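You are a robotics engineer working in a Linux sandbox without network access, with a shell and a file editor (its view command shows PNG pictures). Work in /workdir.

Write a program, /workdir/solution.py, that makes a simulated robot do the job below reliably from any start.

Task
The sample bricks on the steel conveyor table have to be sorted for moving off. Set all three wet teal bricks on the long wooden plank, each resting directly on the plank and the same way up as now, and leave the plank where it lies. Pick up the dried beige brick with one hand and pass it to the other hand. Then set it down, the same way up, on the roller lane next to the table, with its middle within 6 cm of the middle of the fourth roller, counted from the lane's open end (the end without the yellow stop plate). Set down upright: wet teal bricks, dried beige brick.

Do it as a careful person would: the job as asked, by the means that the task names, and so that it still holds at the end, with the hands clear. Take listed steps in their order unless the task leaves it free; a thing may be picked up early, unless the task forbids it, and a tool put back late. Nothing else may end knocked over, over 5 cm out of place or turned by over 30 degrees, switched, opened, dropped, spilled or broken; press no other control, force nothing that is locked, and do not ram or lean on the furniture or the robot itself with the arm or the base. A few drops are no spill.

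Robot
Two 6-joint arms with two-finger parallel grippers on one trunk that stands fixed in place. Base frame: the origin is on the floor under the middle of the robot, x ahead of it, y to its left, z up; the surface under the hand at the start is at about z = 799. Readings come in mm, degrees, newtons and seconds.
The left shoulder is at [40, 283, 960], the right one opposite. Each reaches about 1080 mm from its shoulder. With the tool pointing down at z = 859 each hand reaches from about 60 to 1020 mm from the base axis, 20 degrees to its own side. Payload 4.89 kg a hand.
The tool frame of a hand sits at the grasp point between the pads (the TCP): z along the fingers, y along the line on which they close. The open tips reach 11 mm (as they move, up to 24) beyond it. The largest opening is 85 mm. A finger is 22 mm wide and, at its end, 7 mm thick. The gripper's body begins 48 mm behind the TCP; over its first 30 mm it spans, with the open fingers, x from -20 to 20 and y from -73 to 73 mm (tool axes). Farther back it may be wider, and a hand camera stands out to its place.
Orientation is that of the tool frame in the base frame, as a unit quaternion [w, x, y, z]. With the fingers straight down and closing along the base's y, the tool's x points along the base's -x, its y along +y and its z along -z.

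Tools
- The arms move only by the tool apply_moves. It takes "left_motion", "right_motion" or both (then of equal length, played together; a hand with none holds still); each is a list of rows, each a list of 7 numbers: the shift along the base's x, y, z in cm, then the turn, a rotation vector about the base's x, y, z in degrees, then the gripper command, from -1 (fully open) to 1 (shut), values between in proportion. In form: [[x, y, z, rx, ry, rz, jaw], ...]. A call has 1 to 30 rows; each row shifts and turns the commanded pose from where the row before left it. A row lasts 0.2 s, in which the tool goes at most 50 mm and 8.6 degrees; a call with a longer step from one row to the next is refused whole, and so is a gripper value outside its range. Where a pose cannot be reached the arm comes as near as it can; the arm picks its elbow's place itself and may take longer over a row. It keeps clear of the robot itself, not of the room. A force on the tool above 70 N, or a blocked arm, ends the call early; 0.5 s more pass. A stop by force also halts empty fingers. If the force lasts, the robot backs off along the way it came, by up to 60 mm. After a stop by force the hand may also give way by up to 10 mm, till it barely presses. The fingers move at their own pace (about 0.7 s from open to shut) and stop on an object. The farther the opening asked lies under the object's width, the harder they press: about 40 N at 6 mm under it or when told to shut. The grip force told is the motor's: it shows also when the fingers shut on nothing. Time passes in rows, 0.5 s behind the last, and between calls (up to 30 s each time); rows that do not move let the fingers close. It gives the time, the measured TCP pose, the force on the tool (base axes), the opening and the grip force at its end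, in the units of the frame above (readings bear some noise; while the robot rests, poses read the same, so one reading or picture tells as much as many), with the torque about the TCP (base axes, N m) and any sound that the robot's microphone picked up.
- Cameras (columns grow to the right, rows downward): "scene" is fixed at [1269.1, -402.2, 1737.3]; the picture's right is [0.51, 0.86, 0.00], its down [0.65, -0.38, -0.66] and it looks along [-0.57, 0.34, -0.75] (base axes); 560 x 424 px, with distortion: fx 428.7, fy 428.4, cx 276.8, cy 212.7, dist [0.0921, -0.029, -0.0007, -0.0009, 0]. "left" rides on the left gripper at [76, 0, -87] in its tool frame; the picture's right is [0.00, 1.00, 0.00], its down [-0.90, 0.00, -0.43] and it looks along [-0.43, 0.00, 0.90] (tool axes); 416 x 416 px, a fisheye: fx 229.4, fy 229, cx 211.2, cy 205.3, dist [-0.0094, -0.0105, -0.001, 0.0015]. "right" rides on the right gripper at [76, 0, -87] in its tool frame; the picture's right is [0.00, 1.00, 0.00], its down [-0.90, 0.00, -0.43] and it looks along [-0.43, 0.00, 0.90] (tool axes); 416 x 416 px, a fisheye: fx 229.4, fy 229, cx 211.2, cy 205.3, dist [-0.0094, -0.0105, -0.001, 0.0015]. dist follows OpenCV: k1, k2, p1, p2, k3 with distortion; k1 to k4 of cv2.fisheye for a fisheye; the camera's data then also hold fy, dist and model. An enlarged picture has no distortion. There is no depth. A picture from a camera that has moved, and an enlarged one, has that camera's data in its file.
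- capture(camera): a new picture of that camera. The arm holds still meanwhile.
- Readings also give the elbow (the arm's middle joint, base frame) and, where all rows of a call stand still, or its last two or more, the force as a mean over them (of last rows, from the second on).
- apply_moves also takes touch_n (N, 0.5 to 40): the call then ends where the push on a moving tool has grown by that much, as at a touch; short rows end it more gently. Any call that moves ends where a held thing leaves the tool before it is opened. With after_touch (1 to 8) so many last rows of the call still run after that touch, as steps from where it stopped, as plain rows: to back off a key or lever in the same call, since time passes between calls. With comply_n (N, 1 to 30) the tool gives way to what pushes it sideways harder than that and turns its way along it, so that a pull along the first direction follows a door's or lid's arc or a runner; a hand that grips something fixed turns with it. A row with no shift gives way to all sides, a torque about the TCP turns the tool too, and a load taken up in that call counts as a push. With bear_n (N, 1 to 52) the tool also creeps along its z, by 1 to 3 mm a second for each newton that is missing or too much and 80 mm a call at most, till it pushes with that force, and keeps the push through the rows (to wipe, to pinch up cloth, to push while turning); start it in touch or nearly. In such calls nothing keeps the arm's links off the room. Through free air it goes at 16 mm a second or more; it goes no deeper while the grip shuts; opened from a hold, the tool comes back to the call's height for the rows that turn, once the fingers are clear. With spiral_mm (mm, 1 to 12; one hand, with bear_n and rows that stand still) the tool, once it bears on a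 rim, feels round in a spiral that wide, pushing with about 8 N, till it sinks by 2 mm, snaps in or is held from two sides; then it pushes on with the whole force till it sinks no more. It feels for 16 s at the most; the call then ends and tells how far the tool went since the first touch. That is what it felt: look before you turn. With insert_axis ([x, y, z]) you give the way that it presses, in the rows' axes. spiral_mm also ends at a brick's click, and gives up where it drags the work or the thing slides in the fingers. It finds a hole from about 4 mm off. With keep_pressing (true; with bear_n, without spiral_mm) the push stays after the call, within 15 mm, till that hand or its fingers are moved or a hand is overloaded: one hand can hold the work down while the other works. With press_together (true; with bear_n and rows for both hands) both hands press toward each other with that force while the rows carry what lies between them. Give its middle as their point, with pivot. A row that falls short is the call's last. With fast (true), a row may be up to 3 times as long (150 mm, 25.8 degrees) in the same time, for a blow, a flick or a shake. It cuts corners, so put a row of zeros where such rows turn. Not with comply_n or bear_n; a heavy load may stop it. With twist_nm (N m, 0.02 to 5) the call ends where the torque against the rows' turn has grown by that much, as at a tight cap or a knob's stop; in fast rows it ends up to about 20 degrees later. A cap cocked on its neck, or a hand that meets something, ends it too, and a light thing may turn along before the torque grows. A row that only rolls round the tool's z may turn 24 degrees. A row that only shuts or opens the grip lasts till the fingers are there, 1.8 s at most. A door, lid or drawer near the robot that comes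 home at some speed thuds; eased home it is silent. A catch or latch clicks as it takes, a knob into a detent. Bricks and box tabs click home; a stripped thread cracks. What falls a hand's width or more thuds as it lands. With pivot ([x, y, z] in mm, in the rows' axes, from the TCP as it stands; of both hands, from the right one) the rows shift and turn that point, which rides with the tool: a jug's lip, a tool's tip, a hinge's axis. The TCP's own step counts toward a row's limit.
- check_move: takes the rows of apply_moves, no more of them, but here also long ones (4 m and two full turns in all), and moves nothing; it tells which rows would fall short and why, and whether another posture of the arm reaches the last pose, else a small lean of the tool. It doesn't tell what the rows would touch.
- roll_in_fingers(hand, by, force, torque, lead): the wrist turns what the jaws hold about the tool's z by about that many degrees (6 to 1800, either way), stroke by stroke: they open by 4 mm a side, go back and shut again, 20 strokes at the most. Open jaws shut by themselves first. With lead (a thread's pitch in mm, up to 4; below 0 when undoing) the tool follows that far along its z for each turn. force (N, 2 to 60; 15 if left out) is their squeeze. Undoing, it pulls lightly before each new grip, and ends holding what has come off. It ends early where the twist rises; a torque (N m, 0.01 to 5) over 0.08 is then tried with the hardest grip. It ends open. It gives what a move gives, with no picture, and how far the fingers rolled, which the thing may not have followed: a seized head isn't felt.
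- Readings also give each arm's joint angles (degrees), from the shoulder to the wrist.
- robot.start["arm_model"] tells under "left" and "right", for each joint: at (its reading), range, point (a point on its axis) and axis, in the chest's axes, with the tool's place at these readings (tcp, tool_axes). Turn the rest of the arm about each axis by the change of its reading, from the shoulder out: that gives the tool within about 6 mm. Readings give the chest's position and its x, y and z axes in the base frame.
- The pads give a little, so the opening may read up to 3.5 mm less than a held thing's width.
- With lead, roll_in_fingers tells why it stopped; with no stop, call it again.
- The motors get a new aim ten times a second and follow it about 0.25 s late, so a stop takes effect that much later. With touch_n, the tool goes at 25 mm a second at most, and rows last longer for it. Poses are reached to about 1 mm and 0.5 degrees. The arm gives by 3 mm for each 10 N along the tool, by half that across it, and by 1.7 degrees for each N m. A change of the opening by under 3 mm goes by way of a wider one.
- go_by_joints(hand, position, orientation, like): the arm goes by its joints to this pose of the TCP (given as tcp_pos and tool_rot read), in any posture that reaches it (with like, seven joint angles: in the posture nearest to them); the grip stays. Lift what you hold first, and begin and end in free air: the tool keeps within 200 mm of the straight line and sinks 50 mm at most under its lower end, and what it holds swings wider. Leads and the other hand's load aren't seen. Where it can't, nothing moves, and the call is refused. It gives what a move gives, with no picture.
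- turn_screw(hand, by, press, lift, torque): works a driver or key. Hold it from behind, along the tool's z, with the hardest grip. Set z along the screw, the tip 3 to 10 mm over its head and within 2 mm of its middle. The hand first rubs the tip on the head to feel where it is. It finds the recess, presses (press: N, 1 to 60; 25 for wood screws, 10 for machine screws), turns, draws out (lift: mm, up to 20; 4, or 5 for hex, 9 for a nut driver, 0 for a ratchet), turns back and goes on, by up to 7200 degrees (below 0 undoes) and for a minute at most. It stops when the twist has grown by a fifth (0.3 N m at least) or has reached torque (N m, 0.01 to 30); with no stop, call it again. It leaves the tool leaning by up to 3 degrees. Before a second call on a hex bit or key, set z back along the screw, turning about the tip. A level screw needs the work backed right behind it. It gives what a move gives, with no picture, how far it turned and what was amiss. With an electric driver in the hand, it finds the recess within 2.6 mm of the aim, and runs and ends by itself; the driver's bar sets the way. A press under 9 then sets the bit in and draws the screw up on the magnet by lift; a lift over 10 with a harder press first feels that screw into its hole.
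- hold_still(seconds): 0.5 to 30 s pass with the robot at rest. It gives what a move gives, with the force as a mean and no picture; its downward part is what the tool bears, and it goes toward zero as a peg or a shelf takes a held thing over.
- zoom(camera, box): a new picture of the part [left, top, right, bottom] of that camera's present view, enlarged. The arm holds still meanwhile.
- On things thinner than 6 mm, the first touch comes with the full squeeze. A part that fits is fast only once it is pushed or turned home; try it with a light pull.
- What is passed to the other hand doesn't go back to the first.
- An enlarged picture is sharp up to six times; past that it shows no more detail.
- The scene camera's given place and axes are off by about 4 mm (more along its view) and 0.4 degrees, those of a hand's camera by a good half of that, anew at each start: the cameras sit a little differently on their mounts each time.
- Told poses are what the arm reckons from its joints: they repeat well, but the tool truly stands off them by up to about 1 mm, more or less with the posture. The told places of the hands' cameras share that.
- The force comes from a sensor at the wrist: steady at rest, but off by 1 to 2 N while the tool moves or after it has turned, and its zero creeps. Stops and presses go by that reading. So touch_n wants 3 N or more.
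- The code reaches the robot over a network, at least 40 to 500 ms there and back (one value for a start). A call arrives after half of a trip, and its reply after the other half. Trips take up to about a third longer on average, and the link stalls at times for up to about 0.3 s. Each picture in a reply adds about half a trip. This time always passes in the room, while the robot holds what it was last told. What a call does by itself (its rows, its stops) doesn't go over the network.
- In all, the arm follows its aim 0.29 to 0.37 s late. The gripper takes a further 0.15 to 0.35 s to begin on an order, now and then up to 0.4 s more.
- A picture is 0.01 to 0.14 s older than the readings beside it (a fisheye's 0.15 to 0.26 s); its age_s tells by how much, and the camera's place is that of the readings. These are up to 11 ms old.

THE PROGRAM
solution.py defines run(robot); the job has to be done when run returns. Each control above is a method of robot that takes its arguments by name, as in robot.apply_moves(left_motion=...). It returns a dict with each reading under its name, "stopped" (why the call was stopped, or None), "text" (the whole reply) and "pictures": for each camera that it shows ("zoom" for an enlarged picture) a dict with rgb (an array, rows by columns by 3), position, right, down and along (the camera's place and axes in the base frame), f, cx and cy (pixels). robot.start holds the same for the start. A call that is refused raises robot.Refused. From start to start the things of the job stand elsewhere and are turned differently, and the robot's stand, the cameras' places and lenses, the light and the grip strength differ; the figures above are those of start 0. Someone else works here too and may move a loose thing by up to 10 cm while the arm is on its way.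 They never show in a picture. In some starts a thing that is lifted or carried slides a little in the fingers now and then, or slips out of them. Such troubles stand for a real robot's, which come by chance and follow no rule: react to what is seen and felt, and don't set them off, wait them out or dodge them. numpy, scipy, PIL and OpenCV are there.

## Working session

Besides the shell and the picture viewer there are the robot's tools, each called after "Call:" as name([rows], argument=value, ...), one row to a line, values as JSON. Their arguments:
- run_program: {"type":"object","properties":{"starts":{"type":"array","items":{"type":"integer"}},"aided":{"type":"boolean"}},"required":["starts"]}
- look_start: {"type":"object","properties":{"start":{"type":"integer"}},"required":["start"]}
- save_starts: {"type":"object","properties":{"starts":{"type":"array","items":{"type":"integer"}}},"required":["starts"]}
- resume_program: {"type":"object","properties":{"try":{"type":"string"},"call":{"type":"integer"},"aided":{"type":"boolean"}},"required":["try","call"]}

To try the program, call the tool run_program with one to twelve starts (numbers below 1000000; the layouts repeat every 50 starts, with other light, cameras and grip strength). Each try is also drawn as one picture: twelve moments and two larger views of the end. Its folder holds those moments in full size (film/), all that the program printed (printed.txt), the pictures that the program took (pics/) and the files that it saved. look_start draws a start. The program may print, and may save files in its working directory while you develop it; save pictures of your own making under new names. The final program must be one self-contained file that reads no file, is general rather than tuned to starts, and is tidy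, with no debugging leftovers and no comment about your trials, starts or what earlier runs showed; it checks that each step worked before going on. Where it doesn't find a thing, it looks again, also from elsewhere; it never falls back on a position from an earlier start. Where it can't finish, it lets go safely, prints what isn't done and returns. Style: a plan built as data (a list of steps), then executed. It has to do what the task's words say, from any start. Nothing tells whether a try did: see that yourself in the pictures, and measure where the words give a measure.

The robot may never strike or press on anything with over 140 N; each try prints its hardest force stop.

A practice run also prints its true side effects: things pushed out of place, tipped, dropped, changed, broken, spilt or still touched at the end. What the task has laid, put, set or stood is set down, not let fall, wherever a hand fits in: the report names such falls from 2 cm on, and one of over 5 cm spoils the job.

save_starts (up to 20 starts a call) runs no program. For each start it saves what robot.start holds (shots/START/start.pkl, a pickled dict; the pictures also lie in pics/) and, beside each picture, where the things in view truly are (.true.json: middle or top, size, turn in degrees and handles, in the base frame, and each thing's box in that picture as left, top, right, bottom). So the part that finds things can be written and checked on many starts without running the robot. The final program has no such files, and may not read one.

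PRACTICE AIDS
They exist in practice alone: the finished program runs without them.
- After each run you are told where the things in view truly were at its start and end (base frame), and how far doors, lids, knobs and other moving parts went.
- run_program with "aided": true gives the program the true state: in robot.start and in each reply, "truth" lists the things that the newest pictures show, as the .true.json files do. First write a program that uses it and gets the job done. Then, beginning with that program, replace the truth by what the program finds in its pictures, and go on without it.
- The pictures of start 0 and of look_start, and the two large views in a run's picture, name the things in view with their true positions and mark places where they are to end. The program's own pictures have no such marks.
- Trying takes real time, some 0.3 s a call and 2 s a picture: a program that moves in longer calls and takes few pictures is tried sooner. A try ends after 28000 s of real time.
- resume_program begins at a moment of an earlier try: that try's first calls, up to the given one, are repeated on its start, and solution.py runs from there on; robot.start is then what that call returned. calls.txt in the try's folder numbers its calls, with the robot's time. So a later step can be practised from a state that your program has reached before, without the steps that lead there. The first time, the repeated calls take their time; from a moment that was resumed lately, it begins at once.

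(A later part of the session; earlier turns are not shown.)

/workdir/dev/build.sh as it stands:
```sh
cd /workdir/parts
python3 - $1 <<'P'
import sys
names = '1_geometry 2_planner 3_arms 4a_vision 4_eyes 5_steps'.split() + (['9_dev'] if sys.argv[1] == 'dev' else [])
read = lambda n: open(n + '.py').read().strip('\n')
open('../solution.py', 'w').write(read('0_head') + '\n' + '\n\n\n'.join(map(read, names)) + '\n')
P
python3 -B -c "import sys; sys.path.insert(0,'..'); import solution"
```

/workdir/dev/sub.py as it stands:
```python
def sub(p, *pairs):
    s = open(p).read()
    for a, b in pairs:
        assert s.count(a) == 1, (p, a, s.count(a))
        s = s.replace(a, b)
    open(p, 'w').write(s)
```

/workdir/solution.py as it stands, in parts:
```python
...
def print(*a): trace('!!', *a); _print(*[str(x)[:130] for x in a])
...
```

```bash
cd /workdir; cat parts/4a_vision.py parts/4_eyes.py
```

```text
# ---------------------------------------------------------------- seeing

CAMERAS = ("scene", "left", "right")
MOUNT_PLAY = ([3, 3, 5, 5, 5, 5], [2, 2, 2, 3, 3, 3], [2, 2, 2, 3, 3, 3])
CELL = 4.0
GRID = columns(*np.meshgrid(np.arange(200, 1200, CELL), np.arange(-720, 1160, CELL), indexing="ij"), 0)


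def sample(image, uv):
    uv = uv.astype(np.float32)
    return cv2.remap(image, uv[..., 0], uv[..., 1], cv2.INTER_LINEAR, borderMode=cv2.BORDER_REPLICATE)


class View:
    """A picture with its camera. A mount is that camera's shift (mm) and turn (mrad) from its told place."""

    def __init__(self, camera, picture, hand_pose=None):
        self.camera, self.index, self.lens, self.hand_pose = camera, CAMERAS.index(camera), picture, hand_pose
        self.eye = np.array(picture["position"], float)
        self.axes = np.array([picture[axis] for axis in ("right", "down", "along")], float)
        self.colour = cv2.GaussianBlur(np.log(picture["rgb"].astype(np.float32) + 12), (0, 0), 0.7)

    def project(self, points, mounts):
        mount = mounts[self.index]
        a, b, c = mount[3:] / 1000
        local = ((points - self.eye) @ self.axes.T - mount[:3]) @ np.array([[1, -c, b], [c, 1, -a], [-b, a, 1]])
        x, y, z = np.moveaxis(local, -1, 0)
        k = self.lens.get("dist", [0] * 5)
        if self.lens.get("model") == "fisheye":
            r = np.hypot(x, y) + 1e-9
            angle = np.arctan2(r, z)
            scale = angle * np.polyval([*k[3::-1], 1], angle ** 2) / r
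            u, v = x * scale, y * scale
        else:
            x, y = np.clip([x / np.maximum(z, 1), y / np.maximum(z, 1)], -1.1, 1.1)
            r2 = x * x + y * y
            scale = np.polyval([k[4], k[1], k[0], 1], r2)
            u = x * scale + 2 * k[2] * x * y + k[3] * (r2 + 2 * x * x)
            v = y * scale + 2 * k[3] * x * y + k[2] * (r2 + 2 * y * y)
        return columns(self.lens["cx"] + self.lens["f"] * u, self.lens["cy"] + self.lens.get("fy", self.lens["f"]) * v)

    def sees(self, points, uv, boxes=()):
        """Which points are in the picture, and behind neither the camera's own fingers nor a box."""
        seen = np.all((uv > 3) & (uv < np.array(self.colour.shape[1::-1]) - 4), -1)
        if self.hand_pose is not None:
            seen &= np.hypot(uv[..., 0] - self.lens["cx"], uv[..., 1] - self.lens["cy"]) < 0.98 * self.lens["f"]
            tool = (turn(self.hand_pose) * FINGERS_DOWN).as_matrix()
            eye, rays = (self.eye - self.hand_pose[:3]) @ tool, (points - self.eye) @ tool
            share = (eye[0] - 12) / np.maximum(-rays[..., 0], 1e-6)
            _, y, z = np.moveaxis(eye + share[..., None] * rays, -1, 0)
            seen &= (share > 1) | ((z > -44) & (np.abs(y) < np.minimum(27, z + 66))) | (z > 22)
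        for box in boxes:
            seen &= ~box.hides(self.eye, points)
        return seen

    def plan(self, height, mounts, boxes=()):
        """The picture laid out on the grid at a height, and where it shows that level."""
        points = GRID + [0, 0, height]
        uv = self.project(points, mounts)
        return sample(self.colour, uv), self.sees(points, uv, boxes)


def outline_guesses(views, mounts, size, height, count, boxes=(), bonus=None, allowed=None):
    """Boxes on the table, at the places where a rectangle at that height best follows the pictures' edges."""
    total, weight = 0, 0.4
    for view in views:
        image, seen = view.plan(height, mounts, boxes)
        dx, dy = (cv2.Sobel(image, -1, *order, scale=1 / 8) for order in ((0, 1), (1, 0)))
        tensor = np.dstack([(dx * dx - dy * dy).sum(-1), 2 * (dx * dy).sum(-1), (dx * dx + dy * dy).sum(-1)])
        tensor = cv2.GaussianBlur(tensor, (0, 0), 1.0)
        total = total + seen[..., None] * tensor[..., :2] / (tensor[..., 2:] + 0.02 ** 2)
        weight = weight + seen[..., None]
    grain = cv2.GaussianBlur((total / weight).astype(np.float32), (0, 0), 0.8)
    along, across = np.round(size[:2] / CELL / 2).astype(int)
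    span = int(np.hypot(*grain.shape[:2]))
    found = []
    for yaw in np.arange(-90, 90, 3.0) if size[0] > size[1] else np.arange(-24, 24.1, 1.0):
        spin = cv2.getRotationMatrix2D((grain.shape[1] / 2, grain.shape[0] / 2), -yaw, 1)
        spin[:, 2] += span / 2 - np.array(grain.shape[1::-1]) / 2
        facing = cv2.warpAffine((grain @ unit(2 * yaw)).astype(np.float32), spin, (span, span))
        ends, sides = cv2.blur(facing, (2 * across - 1, 1)), cv2.blur(-facing, (1, 2 * along - 1))
        ends, sides = np.sqrt(np.maximum(ends, 0) + 0.02), np.sqrt(np.maximum(sides, 0) + 0.02)
        score = sum(0.2 * np.roll(ends, sign * along, 0) + 0.3 * np.roll(sides, sign * across, 1) for sign in (1, -1))
        if bonus is not None:
            score += cv2.blur(cv2.warpAffine(bonus, spin, (span, span)), (2 * across - 1, 2 * along - 1))
        rows, cols = np.nonzero((score == cv2.dilate(score, np.ones((9, 9)))) & (score > 0.35))
        cells = columns(cols, rows, 1) @ cv2.invertAffineTransform(spin).T
        found.append(np.c_[score[rows, cols], GRID[0, 0, :2] + CELL * cells[:, ::-1], np.full(len(rows), yaw)])
    found = np.vstack(found)
    if allowed is not None:
        found = found[allowed(columns(*found[:, 1:].T, *size[:2]))]
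    guesses = []
    while len(found) and len(guesses) < count:
        best = found[np.argmax(found[:, 0]), 1:]
        guesses.append(Box.standing(size, best[:2], best[2]))
        found = found[(np.abs(found[:, 1:3] - best[:2]).max(1) > 16) | (np.abs(wrap(found[:, 3] - best[2], 90)) > 12)]
    return guesses


def teal(views, mounts, points):
    """How much like a wet brick the points look (0 to 1), taking the steel table as neutral."""
    total, count = 0, 0.3
    for view in views:
        steel = GRID[60:180:5, 150:380:5] + [0, 0, TABLE]
        uv = view.project(steel, mounts)
        colours = sample(view.colour, uv)[view.sees(steel, uv)]
        if len(colours) > 40:
            neutral = np.median(colours[colours[:, 1] >= np.median(colours[:, 1])], 0)
            uv = view.project(points, mounts)
            red, green, _ = np.moveaxis(sample(view.colour, uv) - neutral, -1, 0)
            seen = view.sees(points, uv)
            total, count = total + seen * np.clip((green - red - 0.03) / 0.05, 0, 1) * (green < -0.1), count + seen
    return np.float32(total / count)


def edge_pieces(box, eye):
    """Short runs of points, in the box's own axes, along those of its edges that face eye; and their weights."""
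    out = (eye - box.middle) @ box.axes.T
    shown = np.sign(out) * (np.abs(out) - box.size / 2 > 0)
    pieces, weights = [], []
    for axis, signs in itertools.product(range(3), itertools.product((-1, 1), repeat=2)):
        others = [n for n in range(3) if n != axis]
        if box.size[axis] < 30 or not np.any(shown[others] == signs):
            continue
        count = int(np.clip(box.size[axis] / 28, 3, 16))
        points = np.zeros((count, 5, 3))
        points[..., others] = signs * box.size[others] / 2
        points[..., axis] = np.linspace(-0.47, 0.47, count * 5).reshape(count, 5) * box.size[axis]
        pieces.append(points)
        weights += [(6.0 if axis < 2 and signs[1] > 0 else 2.0) / count] * count
    return np.concatenate(pieces), np.array(weights)


Edges = namedtuple("Edges", "points normals targets weights strength miss")


def find_edges(view, mounts, box, reach, boxes):
    """Looks across each visible piece of a box's edges, up to reach mm away, for the edge in the picture."""
    if np.all(np.abs(box.axes @ (view.eye - box.middle)) <= box.size / 2):
        return None
    local, weights = edge_pieces(box, view.eye)
    points = box.middle + local @ box.axes
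    uv = view.project(points, mounts)
    seen = view.sees(points, uv, boxes).all(1) & (np.linalg.norm(uv[:, -1] - uv[:, 0], axis=-1) > 2)
    if not seen.any():
        return None
    local, weights, points, uv = local[seen], weights[seen], points[seen], uv[seen]
    normals = np.gradient(uv, axis=1)[..., ::-1] * [1, -1]
    normals /= np.linalg.norm(normals, axis=-1, keepdims=True)
    pixels_per_mm = view.lens["f"] / np.linalg.norm(points[:, 2] - view.eye, axis=-1)
    step = np.maximum(reach * pixels_per_mm / 8, 0.4)
    offsets = np.arange(-10, 11) * step[:, None]
    probes = uv[:, :, None] + normals[:, :, None] * offsets[:, None, :, None]
    profile = sample(view.colour, probes.reshape(len(uv), -1, 2)).reshape(len(uv), 5, -1, 3).mean(1)
    contrast = np.linalg.norm(profile[:, 2:] - profile[:, :-2], axis=-1) / np.minimum(step, 1.5)[:, None]
    peaks = (contrast[:, 1:-1] >= contrast[:, 2:]) & (contrast[:, 1:-1] >= contrast[:, :-2])
    rating = peaks * contrast[:, 1:-1] / (contrast[:, 1:-1] + 0.08) * np.exp(-np.arange(-8, 9) ** 2 / 100)
    rows, best = np.arange(len(uv)), rating.argmax(1) + 1
    before, peak, after = (contrast[rows, best + n] for n in (-1, 0, 1))
    shift = (best - 9 + np.clip((after - before) / (4 * peak - 2 * before - 2 * after + 1e-9), -0.5, 0.5)) * step
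    strength = peaks.any(1) * peak ** 2 / (peak ** 2 + 0.05 ** 2)
    noise = np.hypot(0.7, 0.25 * pixels_per_mm)
    targets = ((uv[:, 2] * normals[:, 2]).sum(-1) + shift) / noise
    return Edges(local[:, 2], normals[:, 2] / noise[:, None], targets, weights, strength, shift / noise)


class Fitter:
    """Fits boxes to pictures by their edges, and learns meanwhile how the cameras truly sit."""

    def __init__(self):
        self.mounts = np.zeros((3, 6))
        self.certainty = np.diag(1 / np.ravel(MOUNT_PLAY) ** 2)

    def fit(self, views, shapes, guesses, boxes=(), reaches=(12, 8, 5, 3, 3), learn=False):
        """Each shape makes a box of three numbers. Returns the boxes, and how well the pictures bear them out."""
        values = np.r_[self.mounts.ravel(), np.ravel(guesses)]

        def unpack(values, n):
            return values[:18].reshape(3, 6), shapes[n](values[18 + 3 * n:21 + 3 * n])

        def misses(view, edges, mounts, box):
            return (view.project(box.middle + edges.points @ box.axes, mounts) * edges.normals).sum(-1) - edges.targets

        def measure(reach):
            fitted = [unpack(values, n)[1] for n in range(len(shapes))]
            for view, (n, box) in itertools.product(views, enumerate(fitted)):
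                edges = find_edges(view, unpack(values, n)[0], box, reach, [*boxes, *fitted[:n], *fitted[n + 1:]])
                if edges is not None:
                    yield view, n, edges

        prior = np.diag(np.r_[np.zeros(18), np.full(len(values) - 18, 1e-3)])
        prior[:18, :18] = self.certainty
        for reach in reaches:
            slopes, errors, weights = [np.zeros((0, len(values)))], [[]], [[]]
            for view, n, edges in measure(reach):
                slope = np.zeros((len(edges.miss), len(values)))
                for column in [*range(6 * view.index, 6 * view.index + 6), *range(18 + 3 * n, 21 + 3 * n)]:
                    nudged = values + 0.01 * (np.arange(len(values)) == column)
                    slope[:, column] = (misses(view, edges, *unpack(nudged, n)) + edges.miss) / 0.01
                slopes.append(slope)
                errors.append(edges.miss)
                weights.append(edges.weights * edges.strength)
            slopes, errors, weights = map(np.concatenate, (slopes, errors, weights))
            pull = np.r_[self.certainty @ (self.mounts.ravel() - values[:18]), np.zeros(len(values) - 18)]
            change = np.zeros(len(values))
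            for tolerance in (reach / 2, reach / 4, 1):
                trusted = slopes.T * weights / (1 + ((errors - slopes @ change) / max(tolerance, 1)) ** 2)
                normal = trusted @ slopes + prior
                change = np.linalg.solve(normal, trusted @ errors + pull)
            values = values + change
        agreed, looked = np.zeros(len(shapes)), np.full(len(shapes), 4.0)
        for _, n, edges in measure(3):
            agreed[n] += edges.weights @ (edges.strength * np.exp(-edges.miss ** 2 / 3))
            looked[n] += edges.weights.sum()
        if learn:
            self.mounts, self.certainty = values[:18].reshape(3, 6), np.linalg.inv(np.linalg.inv(normal)[:18, :18])
        return [unpack(values, n)[1] for n in range(len(shapes))], agreed / looked


def resting(box, plank=None):
    """The shape of a box that rests the way this one does, at any place and heading."""
    def shape(values):
        moved = box._replace(x=values[0], y=values[1], yaw=values[2])
        return leaning(moved, plank) if box.tilt else moved
    return shape


def placing(box):
    return box.x, box.y, box.yaw


def find_fourth_roller(views, mounts):
    """The lane shows as a row of dark grooves up to a yellow plate; the rollers are counted from its other end."""
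    pitch, length = round(ROLLER_PITCH / CELL), round(ROLLER_LENGTH / CELL) | 1
    grooves, yellow, count = 0, 0, 0.5
    for view in views:
        image, seen = view.plan(TABLE - 0.6 * ROLLER_RADIUS, mounts)
        grey = image.mean(-1)
        flanks = np.minimum(np.roll(grey, pitch // 2, 0), np.roll(grey, -(pitch // 2), 0))
        darker = cv2.blur(np.float32(np.clip(flanks - grey, -0.15, 0.15) * seen), (length, 1))
        grooves = grooves + cv2.dilate(darker, np.ones((3, 1)))
        yellow = yellow + cv2.blur(np.float32(image @ [0.5, 0.5, -1] * seen), (length, 3))
        count = count + cv2.blur(np.float32(seen), (length, 1))
    grooves, yellow, found = grooves / count, yellow / count, []
    for inward in (pitch, -pitch):
        comb = np.mean([np.roll(grooves, -math.floor(inward * (n - 2.5)), 0) for n in range(ROLLERS - 1)], 0)
        last, plate = (np.roll(yellow, -round(inward * (n - 4)), 0) for n in (ROLLERS, ROLLERS + 0.8))
        score = comb + 0.05 * np.minimum(plate - last, 0.6)
        best = np.unravel_index(score.argmax(), score.shape)
        if comb[best] > 0.07 and plate[best] - last[best] > 0.3:
            found.append((score[best], best))
    return GRID[max(found)[1]][:2] if found else None

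Scene = namedtuple("Scene", "wet dry plank roller lane")

# Where the hands look from: the usual round, and further rounds for when something is not found.
LOOKOUTS = (
    ({"left": [660, 110, 1250, -80, 0, 0], "right": [560, -350, 1200, 0, 0, 0]},
     {"left": [640, 380, 1250, 0, -12, 0]},
     {"left": [660, 640, 1250, 80, 0, 0], "right": [380, -450, 1200, 0, 0, 0]}),
    ({"left": [620, 780, 1200, -20, -8, 0], "right": [620, -300, 1250, 0, -8, 0]},
     {"left": [700, 330, 1220, 70, 0, 0], "right": [500, -400, 1250, 0, -8, 0]},
     {"left": [560, 450, 1230, -30, -15, 0]}),
)


class Eyes:
    """Finds the things of the job, and checks on them while the hands work."""

    def __init__(self, robot, arms):
        self.robot, self.arms = robot, arms
        self.fitter = Fitter()
        self.scene = Scene([], None, None, None, None)

    def look(self, *cameras):
        return [View(camera, self.robot.capture(camera=camera)["pictures"][camera],
                     self.arms.pose(camera) if camera in SIDE else None) for camera in cameras]

    def survey(self):
        views = []
        for lookouts in LOOKOUTS:
            for goals in lookouts:
                self.arms.travel(goals)
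                views += self.look(*goals)
            views += self.look("scene")
            missing = self.make_out(views)
            if not missing:
                return self.scene
        raise Trouble(f"cannot find {missing}")

    def rated(self, views, guesses, boxes, plank=None):
        """The boxes that the guesses lead to and that stand clear of the others, each with its rating, best first."""
        fits = [self.fitter.fit(views, [resting(guess, plank)], [placing(guess)], boxes) for guess in guesses]
        return sorted(((rating, box) for (box,), (rating,) in fits if not any(map(box.meets, boxes))),
                      key=lambda fit: -fit[0])

    def find_wet(self, views, guesses, plank):
        wet, guesses = [], [way for guess in guesses for way in postures(guess, plank)]
        for rating, box in self.rated(views, guesses, [], plank):
            top = box.middle + columns(*np.meshgrid([-0.4, 0, 0.4], [-0.3, 0, 0.3]), 0.5) * WET @ box.axes
            if rating > 0.45 and teal(views, self.fitter.mounts, top).mean() > 0.4 and not any(map(box.meets, wet)):
                wet.append(box)
        return wet[:3]

    def find_one(self, views, size, least, last, boxes, allowed=None):
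        """The best box of that size. One that stands where it was last seen has to show less clearly."""
        guesses = outline_guesses(views, self.fitter.mounts, size, TABLE + size[2], 8, boxes, allowed=allowed)
        fits = self.rated(views, guesses, boxes)
        fits += [(rating + 0.12 * (math.dist(box.xy, last.xy) < 8), box)
                 for rating, box in self.rated(views, [last] if last else [], boxes)]
        rating, box = max(fits, key=lambda fit: fit[0], default=(0, None))
        return box if rating > least else None

    def make_out(self, views):
        """Finds all things in the views and keeps them as the scene; or names one that is missing."""
        last, mounts = self.scene, self.fitter.mounts
        roller = last.roller
        if roller is None:
            roller = find_fourth_roller([view for view in views if view.camera != "left"], mounts)
        if roller is None:
            return "the lane's fourth roller"
        lane = Box.standing(LANE, roller + [LANE[0] / 2 - 3.5 * ROLLER_PITCH, 0], 0)
        guesses = [Box.standing(WET, brick.xy, brick.yaw) for brick in last.wet]
        for level in (TABLE + WET[2], TABLE + PLANK[2] + WET[2]):
            bonus = teal(views, mounts, GRID + [0, 0, level]) / 2
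            guesses += outline_guesses(views, mounts, WET, level, 7, bonus=bonus)
        wet = self.find_wet(views, guesses, last.plank)
        dry = self.find_one(views, DRY, 0.68, last.dry, wet)
        if dry is None:
            return "the dried brick standing upright"
        plank = self.find_one(views, PLANK, 0.5, last.plank, [*wet, dry], lambda spot: gap(spot, lane.footprint) > -60)
        if plank is None:
            return "the plank"
        if last.plank is None or np.linalg.norm(plank.xy - last.plank.xy) > 10:
            wet = self.find_wet(views, guesses, plank)
        if len(wet) < 3:
            return "three wet bricks standing upright"
        shapes = [resting(box, plank) for box in (*wet, dry)]
        (*wet, dry), _ = self.fitter.fit(views, shapes, [placing(box) for box in (*wet, dry)], learn=True)
        (plank,), _ = self.fitter.fit(views, [resting(plank)], [placing(plank)], [*wet, dry], reaches=(5, 3, 3))
        self.scene = Scene(wet, dry, plank, roller, lane)
        return None

    def others(self, box):
        """The bricks of the scene apart from this one."""
        return sorted([*self.scene.wet, self.scene.dry], key=lambda brick: np.linalg.norm(brick.xy - box.xy))[1:]

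    def confirm(self, hand, box, boxes):
        """The box as the cameras show it, unless they show it clearly better at some other place."""
        views, plank = self.look(hand, "scene"), self.scene.plank
        guesses = outline_guesses(views, self.fitter.mounts, box.size, box.top, 3, boxes,
                                  allowed=lambda spot: np.linalg.norm(spot[:, :2] - box.xy, axis=1) < 130)
        (here,), (rating,) = self.fitter.fit(views, [resting(box, plank)], [placing(box)], boxes)
        here = here.facing(box.yaw)
        guesses = [resting(box, plank)(placing(guess.facing(box.yaw))) for guess in guesses]
        better = [there for elsewhere, there in self.rated(views, guesses, boxes, plank) if elsewhere > rating + 0.06]
        for seen in (here, *better[:1]):
            if rating < 0.25 or np.linalg.norm(seen.xy - box.xy) > 16 or abs(wrap(seen.yaw - box.yaw, 90)) > 4:
                raise Trouble("something has been moved")
        return here

    def check_brick(self, hand, brick):
        return self.confirm(hand, brick, self.others(brick))

    def check_plank(self, hand, bricks):
        self.confirm(hand, self.scene.plank, bricks)

    def check_grip(self, hand, size, grip, *cameras):
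        """How a held brick now lies in the fingers. The larger a change, the more clearly it has to show."""
        pose, views = self.arms.pose(hand), self.look(hand, "scene", *cameras)
        boxes = self.scene.wet if size is DRY else []

        def shape(values):
            return grip._make(values).felt(pose, self.arms.width(hand)).held(size, pose)

        def fit(guess, reaches=()):
            (brick,), (rating,) = self.fitter.fit(views, [shape], [guess], boxes, reaches)
            return rating, grip.of(brick, pose)

        guesses = [max(map(fit, grip.slips(shape(grip), slid)))[1] for slid in range(0, 33, 3)]
        fits = [fit(grip, (3, 2, 2))] + [fit(guess, (4, 3, 2, 2)) for guess in guesses]
        rating, seen = max(fits, key=lambda found: found[0] - grip.doubt * math.dist(found[1], grip))
        return seen if rating > 0.4 else grip.felt(pose, self.arms.width(hand))
```

```bash
cd /workdir; cat parts/5_steps.py; cat parts/9_dev.py
```

```text
# ---------------------------------------------------------------- the job
# The dried brick is pinched from above beside its middle, so that there is room for both hands.
# The fingers point at its middle, and it is carried tilted so that it hangs straight below them.
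# Fingers too weak for that carry it by its middle hole instead, each hand from its own side.

HANG = Grip(along=100.0, height=94.0, lean=27.0)
HOOKS = {"left": Hook(across=25.0, yaw=0.0, roll=-90.0), "right": Hook(across=-26.0, yaw=0.0, roll=90.0)}
OFFER_ROLL, CARRY_ROLL = -12.0, -25.0
HOOK_ROOM = 10.0  # a hooked brick is set this far off the lane's middle, for the hand to draw off inside the rail
WEAK_SQUEEZE = 27.0
CARRY_GAP = 22.0
LEAST_DEPTH = 11.0
END_LOAD, PUSH_LOAD = 20.0, 12.0  # what the hand bears of a wet brick: with the front raised, and while pushing
PARKED = [520, 450, 1250, 0, 0, 0]
# An arm gives under load: a hand aims higher as it takes weight on, and lower as it sheds it.
LIFT_SAG = 6.0
SWING_SAG = {"left": -3.0, "right": 5.0}


def hanging(xy, yaw, lowest, tilt, roll=0.0):
    """The dried brick with its front end lowered by tilt."""
    brick = Box(DRY, *xy, 0, yaw, -tilt, roll)
    return brick._replace(z=lowest - brick.bottom)


class Job:
    """What is known of the job's state, and the steps that take it further."""

    def __init__(self, robot):
        self.arms = Arms(robot)
        self.eyes = Eyes(robot, self.arms)
        self.scene = None
        self.known_table = np.zeros((0, 2))
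        self.grips = {}
        self.squeeze, self.pinches = np.inf, 0
        self.weak = self.passed = self.set_down = False

    @property
    def propped(self):
        """The wet bricks that lie on the plank's edge, ready to be pushed on."""
        plank, found = self.scene.plank, []
        for brick in (brick.facing(plank.yaw) for brick in self.scene.wet):
            rear, others = brick.rear[:2], self.eyes.others(brick)
            if (brick.top > TABLE + WET[2] + 5 and OVERHANG + 25 < lip_distance(plank, rear) < WET[0] - 12
                    and abs(brick.yaw - plank.yaw) < 10 and room_to_push(plank, rear, brick.yaw, others) > 5
                    and fingers_fit(brick, REAR, others)):
                found.append(brick)
        return found

    @property
    def loaded(self):
        return [brick for brick in self.scene.wet
                if brick.bottom > TABLE + PLANK[2] / 2 and not any(map(brick.meets, self.propped))]

    @property
    def delivered(self):
        return self.set_down and np.linalg.norm(self.scene.dry.xy - self.scene.roller) < 40

    @property
    def carrier(self):
        """The left hand picks the dried brick up; once it has been passed on, only the right one does."""
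        return "right" if self.passed else "left"

    @property
    def aisle(self):
        """Up to this x the dried brick's middle can go, turned any way, past the plank and the bricks on it."""
        return min(box.corners[:, 0].min() for box in (*self.scene.wet, self.scene.plank)) - 165

    def look_over(self):
        """Finds all things anew. The table is known to reach as far as they have been seen to stand on it."""
        scene = self.scene = self.eyes.survey()
        corners = np.vstack([box.corners[:, :2] for box in (*scene.wet, scene.plank)])
        beside_lane = scene.lane.corners[:, 0].min(), scene.plank.y
        points = np.vstack([self.known_table, corners, scene.dry.corners[:, :2].clip([-np.inf, corners[:, 1].min()]),
                            beside_lane])
        self.known_table = np.array([points.min(0), points.max(0)])
        if not self.passed:
            self.weak |= self.pinches >= (2 if self.squeeze < WEAK_SQUEEZE else 4)

    # -- holding

    def take_hold(self, hand, brick, grip):
        """Closes a hand on a resting brick, looking at it twice on the way. Returns the brick as last seen."""
        self.arms.travel({hand: backed(grip.on(brick), 130)})
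        brick = self.eyes.check_brick(hand, brick)
        self.arms.move({hand: [backed(grip.on(brick), 55)]})
        brick = self.eyes.check_brick(hand, brick)
        self.close_on(hand, brick, grip)
        return brick

    def close_on(self, hand, brick, grip):
        self.arms.open_around(hand, grip.width(brick.size))
        self.arms.move({hand: [backed(grip.on(brick), 40), grip.on(brick)]}, speed=5, touch_n=7)
        self.arms.set_jaw(hand, SHUT)
        if abs(self.arms.width(hand) - grip.width(brick.size)) > 7:
            raise Trouble("the fingers did not close on the brick")
        self.grips[hand], self.squeeze = grip, self.arms.squeeze(hand)

    def require_load(self, hand, least):
        if not self.arms.holds(hand) or self.arms.load(hand) < least:
            raise Trouble("the brick no longer hangs in the hand")

    def check_grip(self, hand, size, least_depth, *cameras):
        """Looks at a hold. The right hand keeps a hooked brick in any case: its wrist cannot go low over the table."""
        grip = self.grips[hand] = self.eyes.check_grip(hand, size, self.grips[hand], *cameras)
        if grip.depth(size) < least_depth and not (hand == "right" and isinstance(grip, Hook)):
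            raise Trouble("the brick has slid to the finger tips and needs a new grip")
        return grip

    def persist(self, hand, size, motion):
        """Makes a motion with a held brick. A slide in the fingers stops it; it goes on with the grip as it is then."""
        for _ in range(5):
            with suppress(Trouble):
                return motion(self.grips[hand])
            self.require_load(hand, 0)
            self.check_grip(hand, size, -np.inf)
        raise Trouble("the hand keeps being stopped")

    def put_down(self, hand):
        self.arms.relax(hand, rounds=25)
        self.arms.release(hand)
        self.grips.pop(hand, None)

    def let_go(self):
        """Draws empty hands off first, then sets down what is still held."""
        arms = self.arms
        holders = sorted(filter(arms.holds, SIDE), key=arms.load)
        for hand in [hand for hand in SIDE if hand not in holders] + holders:
            with suppress(Trouble):
                if hand in holders[-1:]:
                    self.level(hand)
                    self.put_down(hand)
                elif arms.jaw[hand] != OPEN or arms.pose(hand)[2] < CLEAR_HEIGHT + 100:
                    arms.release(hand)
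        self.grips.clear()

    def level(self, hand):
        """Turns a hand that holds a brick from the side level, and with it the brick upright."""
        grip = self.grips.get(hand)
        if isinstance(grip, Hook):
            with suppress(Trouble):
                self.arms.move({hand: [grip.on(self.held(hand)._replace(roll=-grip.slack))]}, speed=8)

    # -- the wet bricks

    def prop_wet_brick(self):
        """Drags one more wet brick up to the plank, and sets its front end down on the plank's edge."""
        scene, arms, hand = self.scene, self.arms, "left"
        waiting = [brick for brick in scene.wet if brick.bottom < TABLE + PLANK[2] / 2]
        plan = plan_hauls(waiting, self.loaded, scene.plank, [scene.dry, scene.lane], self.known_table + [[-3], [0]])
        if not plan:
            raise Trouble("no way leads to a free place on the plank")
        grip, legs = plan[0].grip, plan[0].legs
        brick = self.take_hold(hand, plan[0].brick, grip)
        shift = brick.rear[:2] - legs[0][0, :2]
        for leg in legs:
            starts_raised, ends_raised = leg[[0, -1], 3] >= RAISED
            if starts_raised:
                self.require_load(hand, 8)
            if starts_raised or ends_raised:
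                grip = self.check_grip(hand, WET, -np.inf if leg is legs[-1] else LEAST_DEPTH)
            if ends_raised and not starts_raised:
                self.eyes.check_plank(hand, [*self.eyes.others(brick), grip.held(WET, arms.pose(hand))])
            sag = arms.sag(hand, END_LOAD) if ends_raised or leg is legs[0] else 0
            poses = lifted(grip.pose(leg[:, :2] + shift, leg[:, 2], leg[:, 3]), sag)
            speed = 8 if starts_raised or ends_raised else 14
            arms.move({hand: poses[-1:] if leg is legs[-1] else poses}, speed)
        self.put_down(hand)

    def push_wet_brick(self):
        """Lifts a propped brick's rear end level with the plank, and pushes the brick onto it."""
        arms, hand = self.arms, "left"
        brick = self.take_hold(hand, self.propped[0], REAR)
        rear, end = brick.rear[:2], pushed_on(self.scene.plank, brick.rear[:2], brick.yaw)
        arms.move({hand: [REAR.pose(rear, end.yaw, 0, end.bottom + arms.sag(hand, PUSH_LOAD))]}, speed=5)
        places = np.linspace(rear, end.rear[:2], 1 + math.ceil(math.dist(rear, end.rear[:2]) / 42))
        for leg in zip(places, places[1:]):
            grip = self.check_grip(hand, WET, LEAST_DEPTH)
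            arms.move({hand: grip.pose(np.array(leg), end.yaw, 0, end.bottom + arms.sag(hand, PUSH_LOAD))}, speed=8)
        self.put_down(hand)

    # -- the dried brick

    def held(self, hand):
        return self.grips[hand].held(DRY, self.arms.pose(hand))

    def carry(self, hand, xy, yaw, lowest, roll=0.0, least_depth=-np.inf, speed=12):
        """Takes the hanging brick to a place, and looks at the grip after each leg of the way."""
        brick = self.held(hand)
        legs = math.ceil(np.linalg.norm(np.r_[xy - brick.xy, 4 * (yaw - brick.yaw), 1]) / 320)
        for *place, heading in np.linspace(placing(brick), [*xy, yaw], legs + 1)[1:]:
            self.persist(hand, DRY, lambda grip: self.arms.move(
                {hand: [grip.on(hanging(place, heading, lowest, grip.lean, roll - grip.slack))]}, speed))
            self.require_load(hand, 16)
            self.check_grip(hand, DRY, least_depth)

    def carry_to_aisle(self):
        brick = self.held("left")
        self.carry("left", (min(brick.x, self.aisle), brick.y), brick.yaw, TABLE + CARRY_GAP, least_depth=3)

    def offered(self):
        """The brick in the left hand, and the hold that the right hand is to take on it."""
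        brick, grip = self.held("left"), self.grips["left"]
        if isinstance(grip, Hook):
            return brick, HOOKS["right"]._replace(roll=HOOKS["right"].roll + grip.slack)
        return brick.facing(90), HANG

    def join_in(self):
        """Closes the right hand on the brick that the left one holds."""
        brick, grip = self.offered()
        self.arms.travel({"right": backed(grip.on(brick), 130)})
        self.arms.move({"right": [backed(grip.on(brick), 55)]})
        self.require_load("left", 16)
        self.check_grip("left", DRY, -3, "right")
        self.close_on("right", *self.offered())

    def leave_to_right(self):
        """The left hand gives up the weight, lets go and draws off."""
        arms = self.arms
        arms.relax("left")
        self.require_load("right", 14)
        arms.open_around("left", arms.width("left"))
        del self.grips["left"]
        self.require_load("right", 16)
        self.passed = True
        pose = arms.pose("left")
        for goal, speed in ((lifted(backed(pose, 55), 3), 10), (lifted(backed(pose, 130), 30), 25), (PARKED, 40)):
            self.persist("right", DRY, lambda _: arms.move({"left": [goal]}, speed))
        arms.jaw["left"] = OPEN
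        self.check_grip("right", DRY, 0)

    def set_on_lane(self, goal, roll):
        """Takes the brick along the aisle and over the lane's rail, sets its low edge down and tips it upright."""
        def over_goal(*lean):
            corner = DRY * [0.5, 0.5, -0.5]
            return goal + (corner - corner @ hanging(goal, 0, 0, *lean).axes)[:2]

        brick, lane = self.held("right"), self.scene.lane
        self.carry("right", (brick.x, min(brick.y, lane.y + 340)), 0, RAIL_TOP, roll, 0)
        self.carry("right", (brick.x, min(brick.y, lane.y + 250)), 0, RAIL_TOP + CARRY_GAP, roll, 4)
        self.carry("right", over_goal(self.grips["right"].lean, roll), 0, RAIL_TOP + CARRY_GAP, roll)
        self.carry("right", over_goal(self.grips["right"].lean, roll), 0, TABLE + 12, roll, speed=4)
        grip = self.grips["right"]
        leans = np.linspace([grip.lean, roll - grip.slack], 0, 7)
        self.arms.move({"right": [grip.on(hanging(over_goal(*lean), 0, TABLE + 1, *lean)) for lean in leans]}, speed=6)
        self.put_down("right")
        self.set_down = True

    # -- the dried brick, pinched from above

    def pinch_dried_brick(self):
        hand, wanted = self.carrier, 0 if self.passed else -90
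        options = []
        for yaw in (wrap(self.scene.dry.yaw), wrap(self.scene.dry.yaw + 180)):
            brick = self.scene.dry.facing(yaw)
            poses = HANG.on(brick), backed(HANG.on(brick), 130), HANG.on(hanging(brick.xy, yaw, RAIL_TOP, HANG.lean))
            if spare_reach(hand, poses).min() > SPARE_REACH:
                camera = strip(brick.xy, yaw, -170, 0, 80)
                crowded = min(gap(camera, other.footprint) for other in self.scene.wet) < 10
                options.append((crowded, abs(yaw - wanted), yaw))
        self.set_down, self.pinches = False, self.pinches + 1
        if not options:
            raise Trouble("the dried brick is out of reach")
        brick = self.take_hold(hand, self.scene.dry.facing(min(options)[2]), HANG)
        rise = [HANG.on(hanging(brick.xy, brick.yaw, TABLE + LIFT_SAG, t)) for t in np.linspace(0, HANG.lean, 7)]
        self.arms.move({hand: rise}, speed=6)
        self.carry(hand, brick.xy, brick.yaw, TABLE + CARRY_GAP, least_depth=0, speed=3)

    def swing_over(self, brick):
        """Both hands turn the brick about its middle, till it hangs straight below the right one."""
        angles = np.linspace(0, -self.arms.pose("right")[4], 13)
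        swings = Rotation.from_rotvec(angles[:, None] * brick.axes[1], degrees=True)
        paths = {}
        for hand in SIDE:
            pose = self.arms.pose(hand)
            places = brick.middle + swings.apply(pose[:3] - brick.middle)
            places[:, 2] += SWING_SAG[hand] * angles / (2 * HANG.lean)
            paths[hand] = np.c_[places, (swings * turn(pose)).as_euler("ZYX", degrees=True)]
        self.arms.move(paths, speed=14)

    def pass_pinched_brick(self):
        """The hands meet low over the free front of the table, hold the brick together, and swing it over."""
        self.carry_to_aisle()
        self.carry("left", (min(self.aisle, 560), self.scene.lane.y + 400), -90, RAIL_TOP, least_depth=3)
        self.join_in()
        brick = self.held("right")
        self.persist("right", DRY, lambda _: self.swing_over(brick))
        self.leave_to_right()

    def set_pinched_brick(self):
        self.set_on_lane(self.scene.roller, 0)

    # -- the dried brick, hooked by its middle hole

    def can_hook(self):
        """Whether a level hand can get at the brick's side."""
        hand, brick = self.carrier, self.scene.dry.facing(0)
        pose, room = HOOKS[hand].on(brick), strip(brick.xy, brick.yaw + 90 * SIDE[hand], 0, 450, 200)
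        return (abs(brick.yaw) < 30 and spare_reach(hand, [pose, backed(pose, 130)]).min() > SPARE_REACH
                and all(gap(room, box.footprint) > 0 for box in (*self.scene.wet, self.scene.plank)))

    def turn_dried_brick(self):
        """Slides the brick round on the table, bearing a part of its weight."""
        hand, grip = self.carrier, Grip(DRY[0] / 2, DRY[2] - GRIP_DEPTH, 0)
        brick = self.take_hold(hand, self.scene.dry.facing(0), grip)
        clear = brick._replace(x=min(brick.x, self.aisle + 20, 560))
        y, yaw = (self.scene.lane.y + 270, 15) if self.passed else (np.clip(brick.y, 380, 600), 0)
        way = brick, clear, clear._replace(y=y, yaw=yaw)
        self.arms.move({hand: [lifted(grip.on(box), LIFT_SAG) for box in way]}, speed=10)
        self.put_down(hand)

    def hook_dried_brick(self):
        self.set_down = False
        brick = self.take_hold(self.carrier, self.scene.dry.facing(0), HOOKS[self.carrier])
        self.carry(self.carrier, brick.xy, brick.yaw, TABLE + CARRY_GAP, least_depth=0, speed=3)

    def pass_hooked_brick(self):
        """The brick is offered leaning toward the right hand, which keeps that arm's wrist off the table."""
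        self.carry_to_aisle()
        self.carry("left", (min(self.aisle, 520), 250), 0, TABLE + 45, OFFER_ROLL, least_depth=2)
        self.join_in()
        self.leave_to_right()

    def set_hooked_brick(self):
        """On the way the brick leans, so that it hangs below the fingers and the wrist is clear of its dead point."""
        self.set_on_lane(self.scene.roller + [0, HOOK_ROOM], CARRY_ROLL)


Step = namedtuple("Step", "what action is_done")

WET_STEPS = [
    Step("prop the first wet brick on the plank", Job.prop_wet_brick, lambda job: len(job.loaded + job.propped) >= 1),
    Step("push the first wet brick onto the plank", Job.push_wet_brick, lambda job: len(job.loaded) >= 1),
    Step("prop the second wet brick on the plank", Job.prop_wet_brick, lambda job: len(job.loaded + job.propped) >= 2),
    Step("push the second wet brick onto the plank", Job.push_wet_brick, lambda job: len(job.loaded) >= 2),
    Step("prop the third wet brick on the plank", Job.prop_wet_brick, lambda job: len(job.loaded + job.propped) >= 3),
    Step("push the third wet brick onto the plank", Job.push_wet_brick, lambda job: len(job.loaded) >= 3),
]
PLAN = WET_STEPS + [
    Step("pick up the dried brick", Job.pinch_dried_brick, lambda job: job.grips or job.delivered),
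    Step("pass the dried brick to the other hand", Job.pass_pinched_brick, lambda job: job.passed),
    Step("set the dried brick on the fourth roller", Job.set_pinched_brick, lambda job: job.delivered),
]
PLAN_FOR_WEAK_FINGERS = WET_STEPS + [
    Step("turn the dried brick", Job.turn_dried_brick, lambda job: job.grips or job.delivered or job.can_hook()),
    Step("pick up the dried brick", Job.hook_dried_brick, lambda job: job.grips or job.delivered),
    Step("pass the dried brick to the other hand", Job.pass_hooked_brick, lambda job: job.passed),
    Step("set the dried brick on the fourth roller", Job.set_hooked_brick, lambda job: job.delivered),
]
MOST_TURNS, MOST_SETBACKS = 50, 9


def run(robot):
    job, to_do, setbacks = Job(robot), PLAN, Counter()
    for _ in range(MOST_TURNS):
        try:
            if not job.grips:
                job.look_over()
            to_do = [step for step in (PLAN_FOR_WEAK_FINGERS if job.weak else PLAN) if not step.is_done(job)]
            if not to_do:
                return
            to_do[0].action(job)
        except (Trouble, robot.Refused) as trouble:
            print(f"While trying to {to_do[0].what}: {trouble}")
            job.let_go()
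            setbacks[to_do[0]] += 1
            if setbacks[to_do[0]] == MOST_SETBACKS:
                break
    job.let_go()
    print("Not done:", "; ".join(step.what for step in to_do))


# ---- development hooks
import pickle, sys
np.set_printoptions(precision=1, suppress=True, linewidth=220)
LOG = []; JOINTS = []
FORCE_HOOK = False
TRACE = None
_print = print
def trace(*a): _print(*a, file=TRACE, flush=True)
def print(*a): trace('!!', *a); _print(*[str(x)[:130] for x in a])
def _look(self, *cameras):
    out = []; tag = sys._getframe(1).f_code.co_name
    for cam in cameras:
        rep = self.robot.capture(camera=cam); arms = self.arms
        LOG.append(dict(tag=tag, cam=cam, pic=rep['pictures'][cam], truth=rep.get('truth'), pose={h: arms.pose(h) for h in SIDE}, t=arms.readings['time_s'], width={h: arms.width(h) for h in SIDE}))
        out.append(View(cam, rep['pictures'][cam], arms.pose(cam) if cam in SIDE else None))
    return out
Eyes.look = _look
def _near(xy, n=8):
    tr = [t for e in LOG[:-n-1:-1] for t in e['truth'] or [] if 'brick' in t['name'] or 'plank' in t['name']]
    return min(tr, key=lambda t: np.linalg.norm(np.array(t['centre'][:2]) - xy) // 25) if tr else None
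def _fmt(b):
    t = _near(b.xy)
    return f"{b.middle} y{b.yaw:.0f}" + (f" t{b.tilt:.0f}" if b.tilt else '') + (f" e{np.linalg.norm(b.middle - t['centre']):.0f}" if t else '')
_make_out = Eyes.make_out
def make_out(self, views):
    m = _make_out(self, views); s = self.scene
    trace(f"{self.arms.readings['time_s']:.0f} survey", 'MISSING ' + m if m else ' | '.join(map(_fmt, [*s.wet, s.dry, s.plank])) + f' r4 {s.roller}', 'F0', *[self.arms.force(h).round().astype(int) for h in SIDE])
    return m
Eyes.make_out = make_out
_check_grip = Eyes.check_grip
def check_grip(self, hand, size, grip, *c):
    g = _check_grip(self, hand, size, grip, *c); p = self.arms.pose(hand); t = _near(g.held(size, p).xy, 2); txt = ''
    if t and isinstance(g, Hook):
        B = g.held(size, p); txt = f"err {B.middle - t['centre']} yaw {wrap(B.yaw - t['yaw'], 90):.1f} roll {B.roll:.1f}/{t['tilt']}"
    elif t:
        T = Box(size, *t['centre'], p[3], t['tilt'] * (1 if size is WET else -1)); a, _, z = T.axes @ (p[:3] - T.rear); txt = f"true {np.array([a, z, -p[4] - T.tilt])}"
    trace('   grip', hand, np.array(g), 'KEPT' if g is grip else '', txt)
    return g
Eyes.check_grip = check_grip
_plan_hauls = plan_hauls
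def plan_hauls(*a):
    P = _plan_hauls(*a)
    trace('   plan', [f"c{p.cost:.0f} y{p.brick.y:.0f} {p.brick.yaw:.0f}>{p.place:.0f} n{len(p.legs)} up{sum(len(l) for l in p.legs if l[0, 3] > 13 and l[-1, 3] > 13)} s{p.grip.lean}" for p in P])
    return P
_send = Arms.send
def send(self, rows, **options):
    out = _send(self, rows, **options); l = self.readings
    f = sys._getframe(1)
    while f.f_code.co_name in ('move', 'set_jaw', 'open_around', 'travel', '<lambda>', 'persist'): f = f.f_back
    for h in rows:
        if self.jaw[h] != OPEN or out:
            p = self.pose(h); txt = ''
            tr = [t for t in l.get('truth') or [] if 'brick' in t['name']]
            if tr:
                t = min(tr, key=lambda t: np.linalg.norm(t['centre'] - p[:3]))
                txt = f"| {np.array(t['centre'], int)} y{t['yaw']:.0f} t{t['tilt']} in {turn(p).inv().apply(t['centre'] - p[:3]).round().astype(int)}"
            trace(f"{l['time_s']:.0f} {f.f_code.co_name[:8]} {h[0]}", p.round().astype(int), 'F', self.force(h).round().astype(int), 'w', l[h + '_grip_width'], 'g', round(l[h + '_grasp_force']), txt, ('STOP ' + out[:110]) if out else '')
        JOINTS.append((l['time_s'], h, l[h + '_joint angles'], self.pose(h)))
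    return out
Arms.send = send
_init = Job.__init__
def init(self, robot):
    _init(self, robot); self.weak = FORCE_HOOK
Job.__init__ = init
_run = run
def run(robot):
    global TRACE
    TRACE = open('trace.txt', 'w')
    try: _run(robot)
    finally: TRACE.close(); pickle.dump(dict(start=robot.start, log=LOG, joints=JOINTS), open('log.pkl', 'wb'))
```

```bash
cd /workdir; python3 - <<'P'
import sys; sys.path.insert(0,'dev')
from sub import sub
sub('parts/5_steps.py', ("except (Trouble, robot.Refused) as trouble:", "except (Trouble, robot.Refused, ValueError) as trouble:"),
 ("# An arm gives under load: a hand aims higher as it takes weight on, and lower as it sheds it.\nLIFT_SAG = 6.0\n", "# An arm gives under load: a hand aims higher as it takes weight on, and lower as it sheds it.\nLIFT_SAG = 6.0\n"))
P
sh dev/build.sh final; python3 - <<'P'
import ast, re
from collections import Counter
src = open('/workdir/solution.py').read()
print(len(src.splitlines()), 'lines; too long:', [(i+1,len(l)) for i,l in enumerate(src.splitlines()) if len(l)>120])
words = Counter(re.findall(r'[A-Za-z_][A-Za-z_0-9]*', src))
t = ast.parse(src)
names=set()
for n in ast.walk(t):
    if isinstance(n,(ast.FunctionDef,ast.ClassDef)): names.add(n.name)
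    elif isinstance(n,ast.Name) and isinstance(n.ctx,ast.Store): names.add(n.id)
    elif isinstance(n,ast.Attribute) and isinstance(n.ctx,ast.Store): names.add(n.attr)
    elif isinstance(n,ast.alias): names.add(n.asname or n.name)
    elif isinstance(n,ast.arg): names.add(n.arg)
print('used once:', [n for n in names if words[n]<2])
for f in ast.walk(t):
    if isinstance(f,ast.FunctionDef):
        st={n.id for n in ast.walk(f) if isinstance(n,ast.Name) and isinstance(n.ctx,ast.Store)}|{a.arg for a in f.args.args}
        ld={n.id for n in ast.walk(f) if isinstance(n,ast.Name) and isinstance(n.ctx,ast.Load)}
        u=st-ld-{'_','self','cls'}
        if u: print(f.name,u)
P
grep -n -i -E "dbg|debug|trial|truth|pickle|open\(" solution.py; grep -n -B3 "^Scene = " solution.py
```

```text
1364 lines; too long: []
used once: []
felt {'pose', 'opening'}
felt {'opening'}
slips {'brick'}
slips {'brick'}
width {'size'}
felt {'pose'}
slips {'brick'}
860-    return GRID[max(found)[1]][:2] if found else None
861-
862-
863:Scene = namedtuple("Scene", "wet dry plank roller lane")
```

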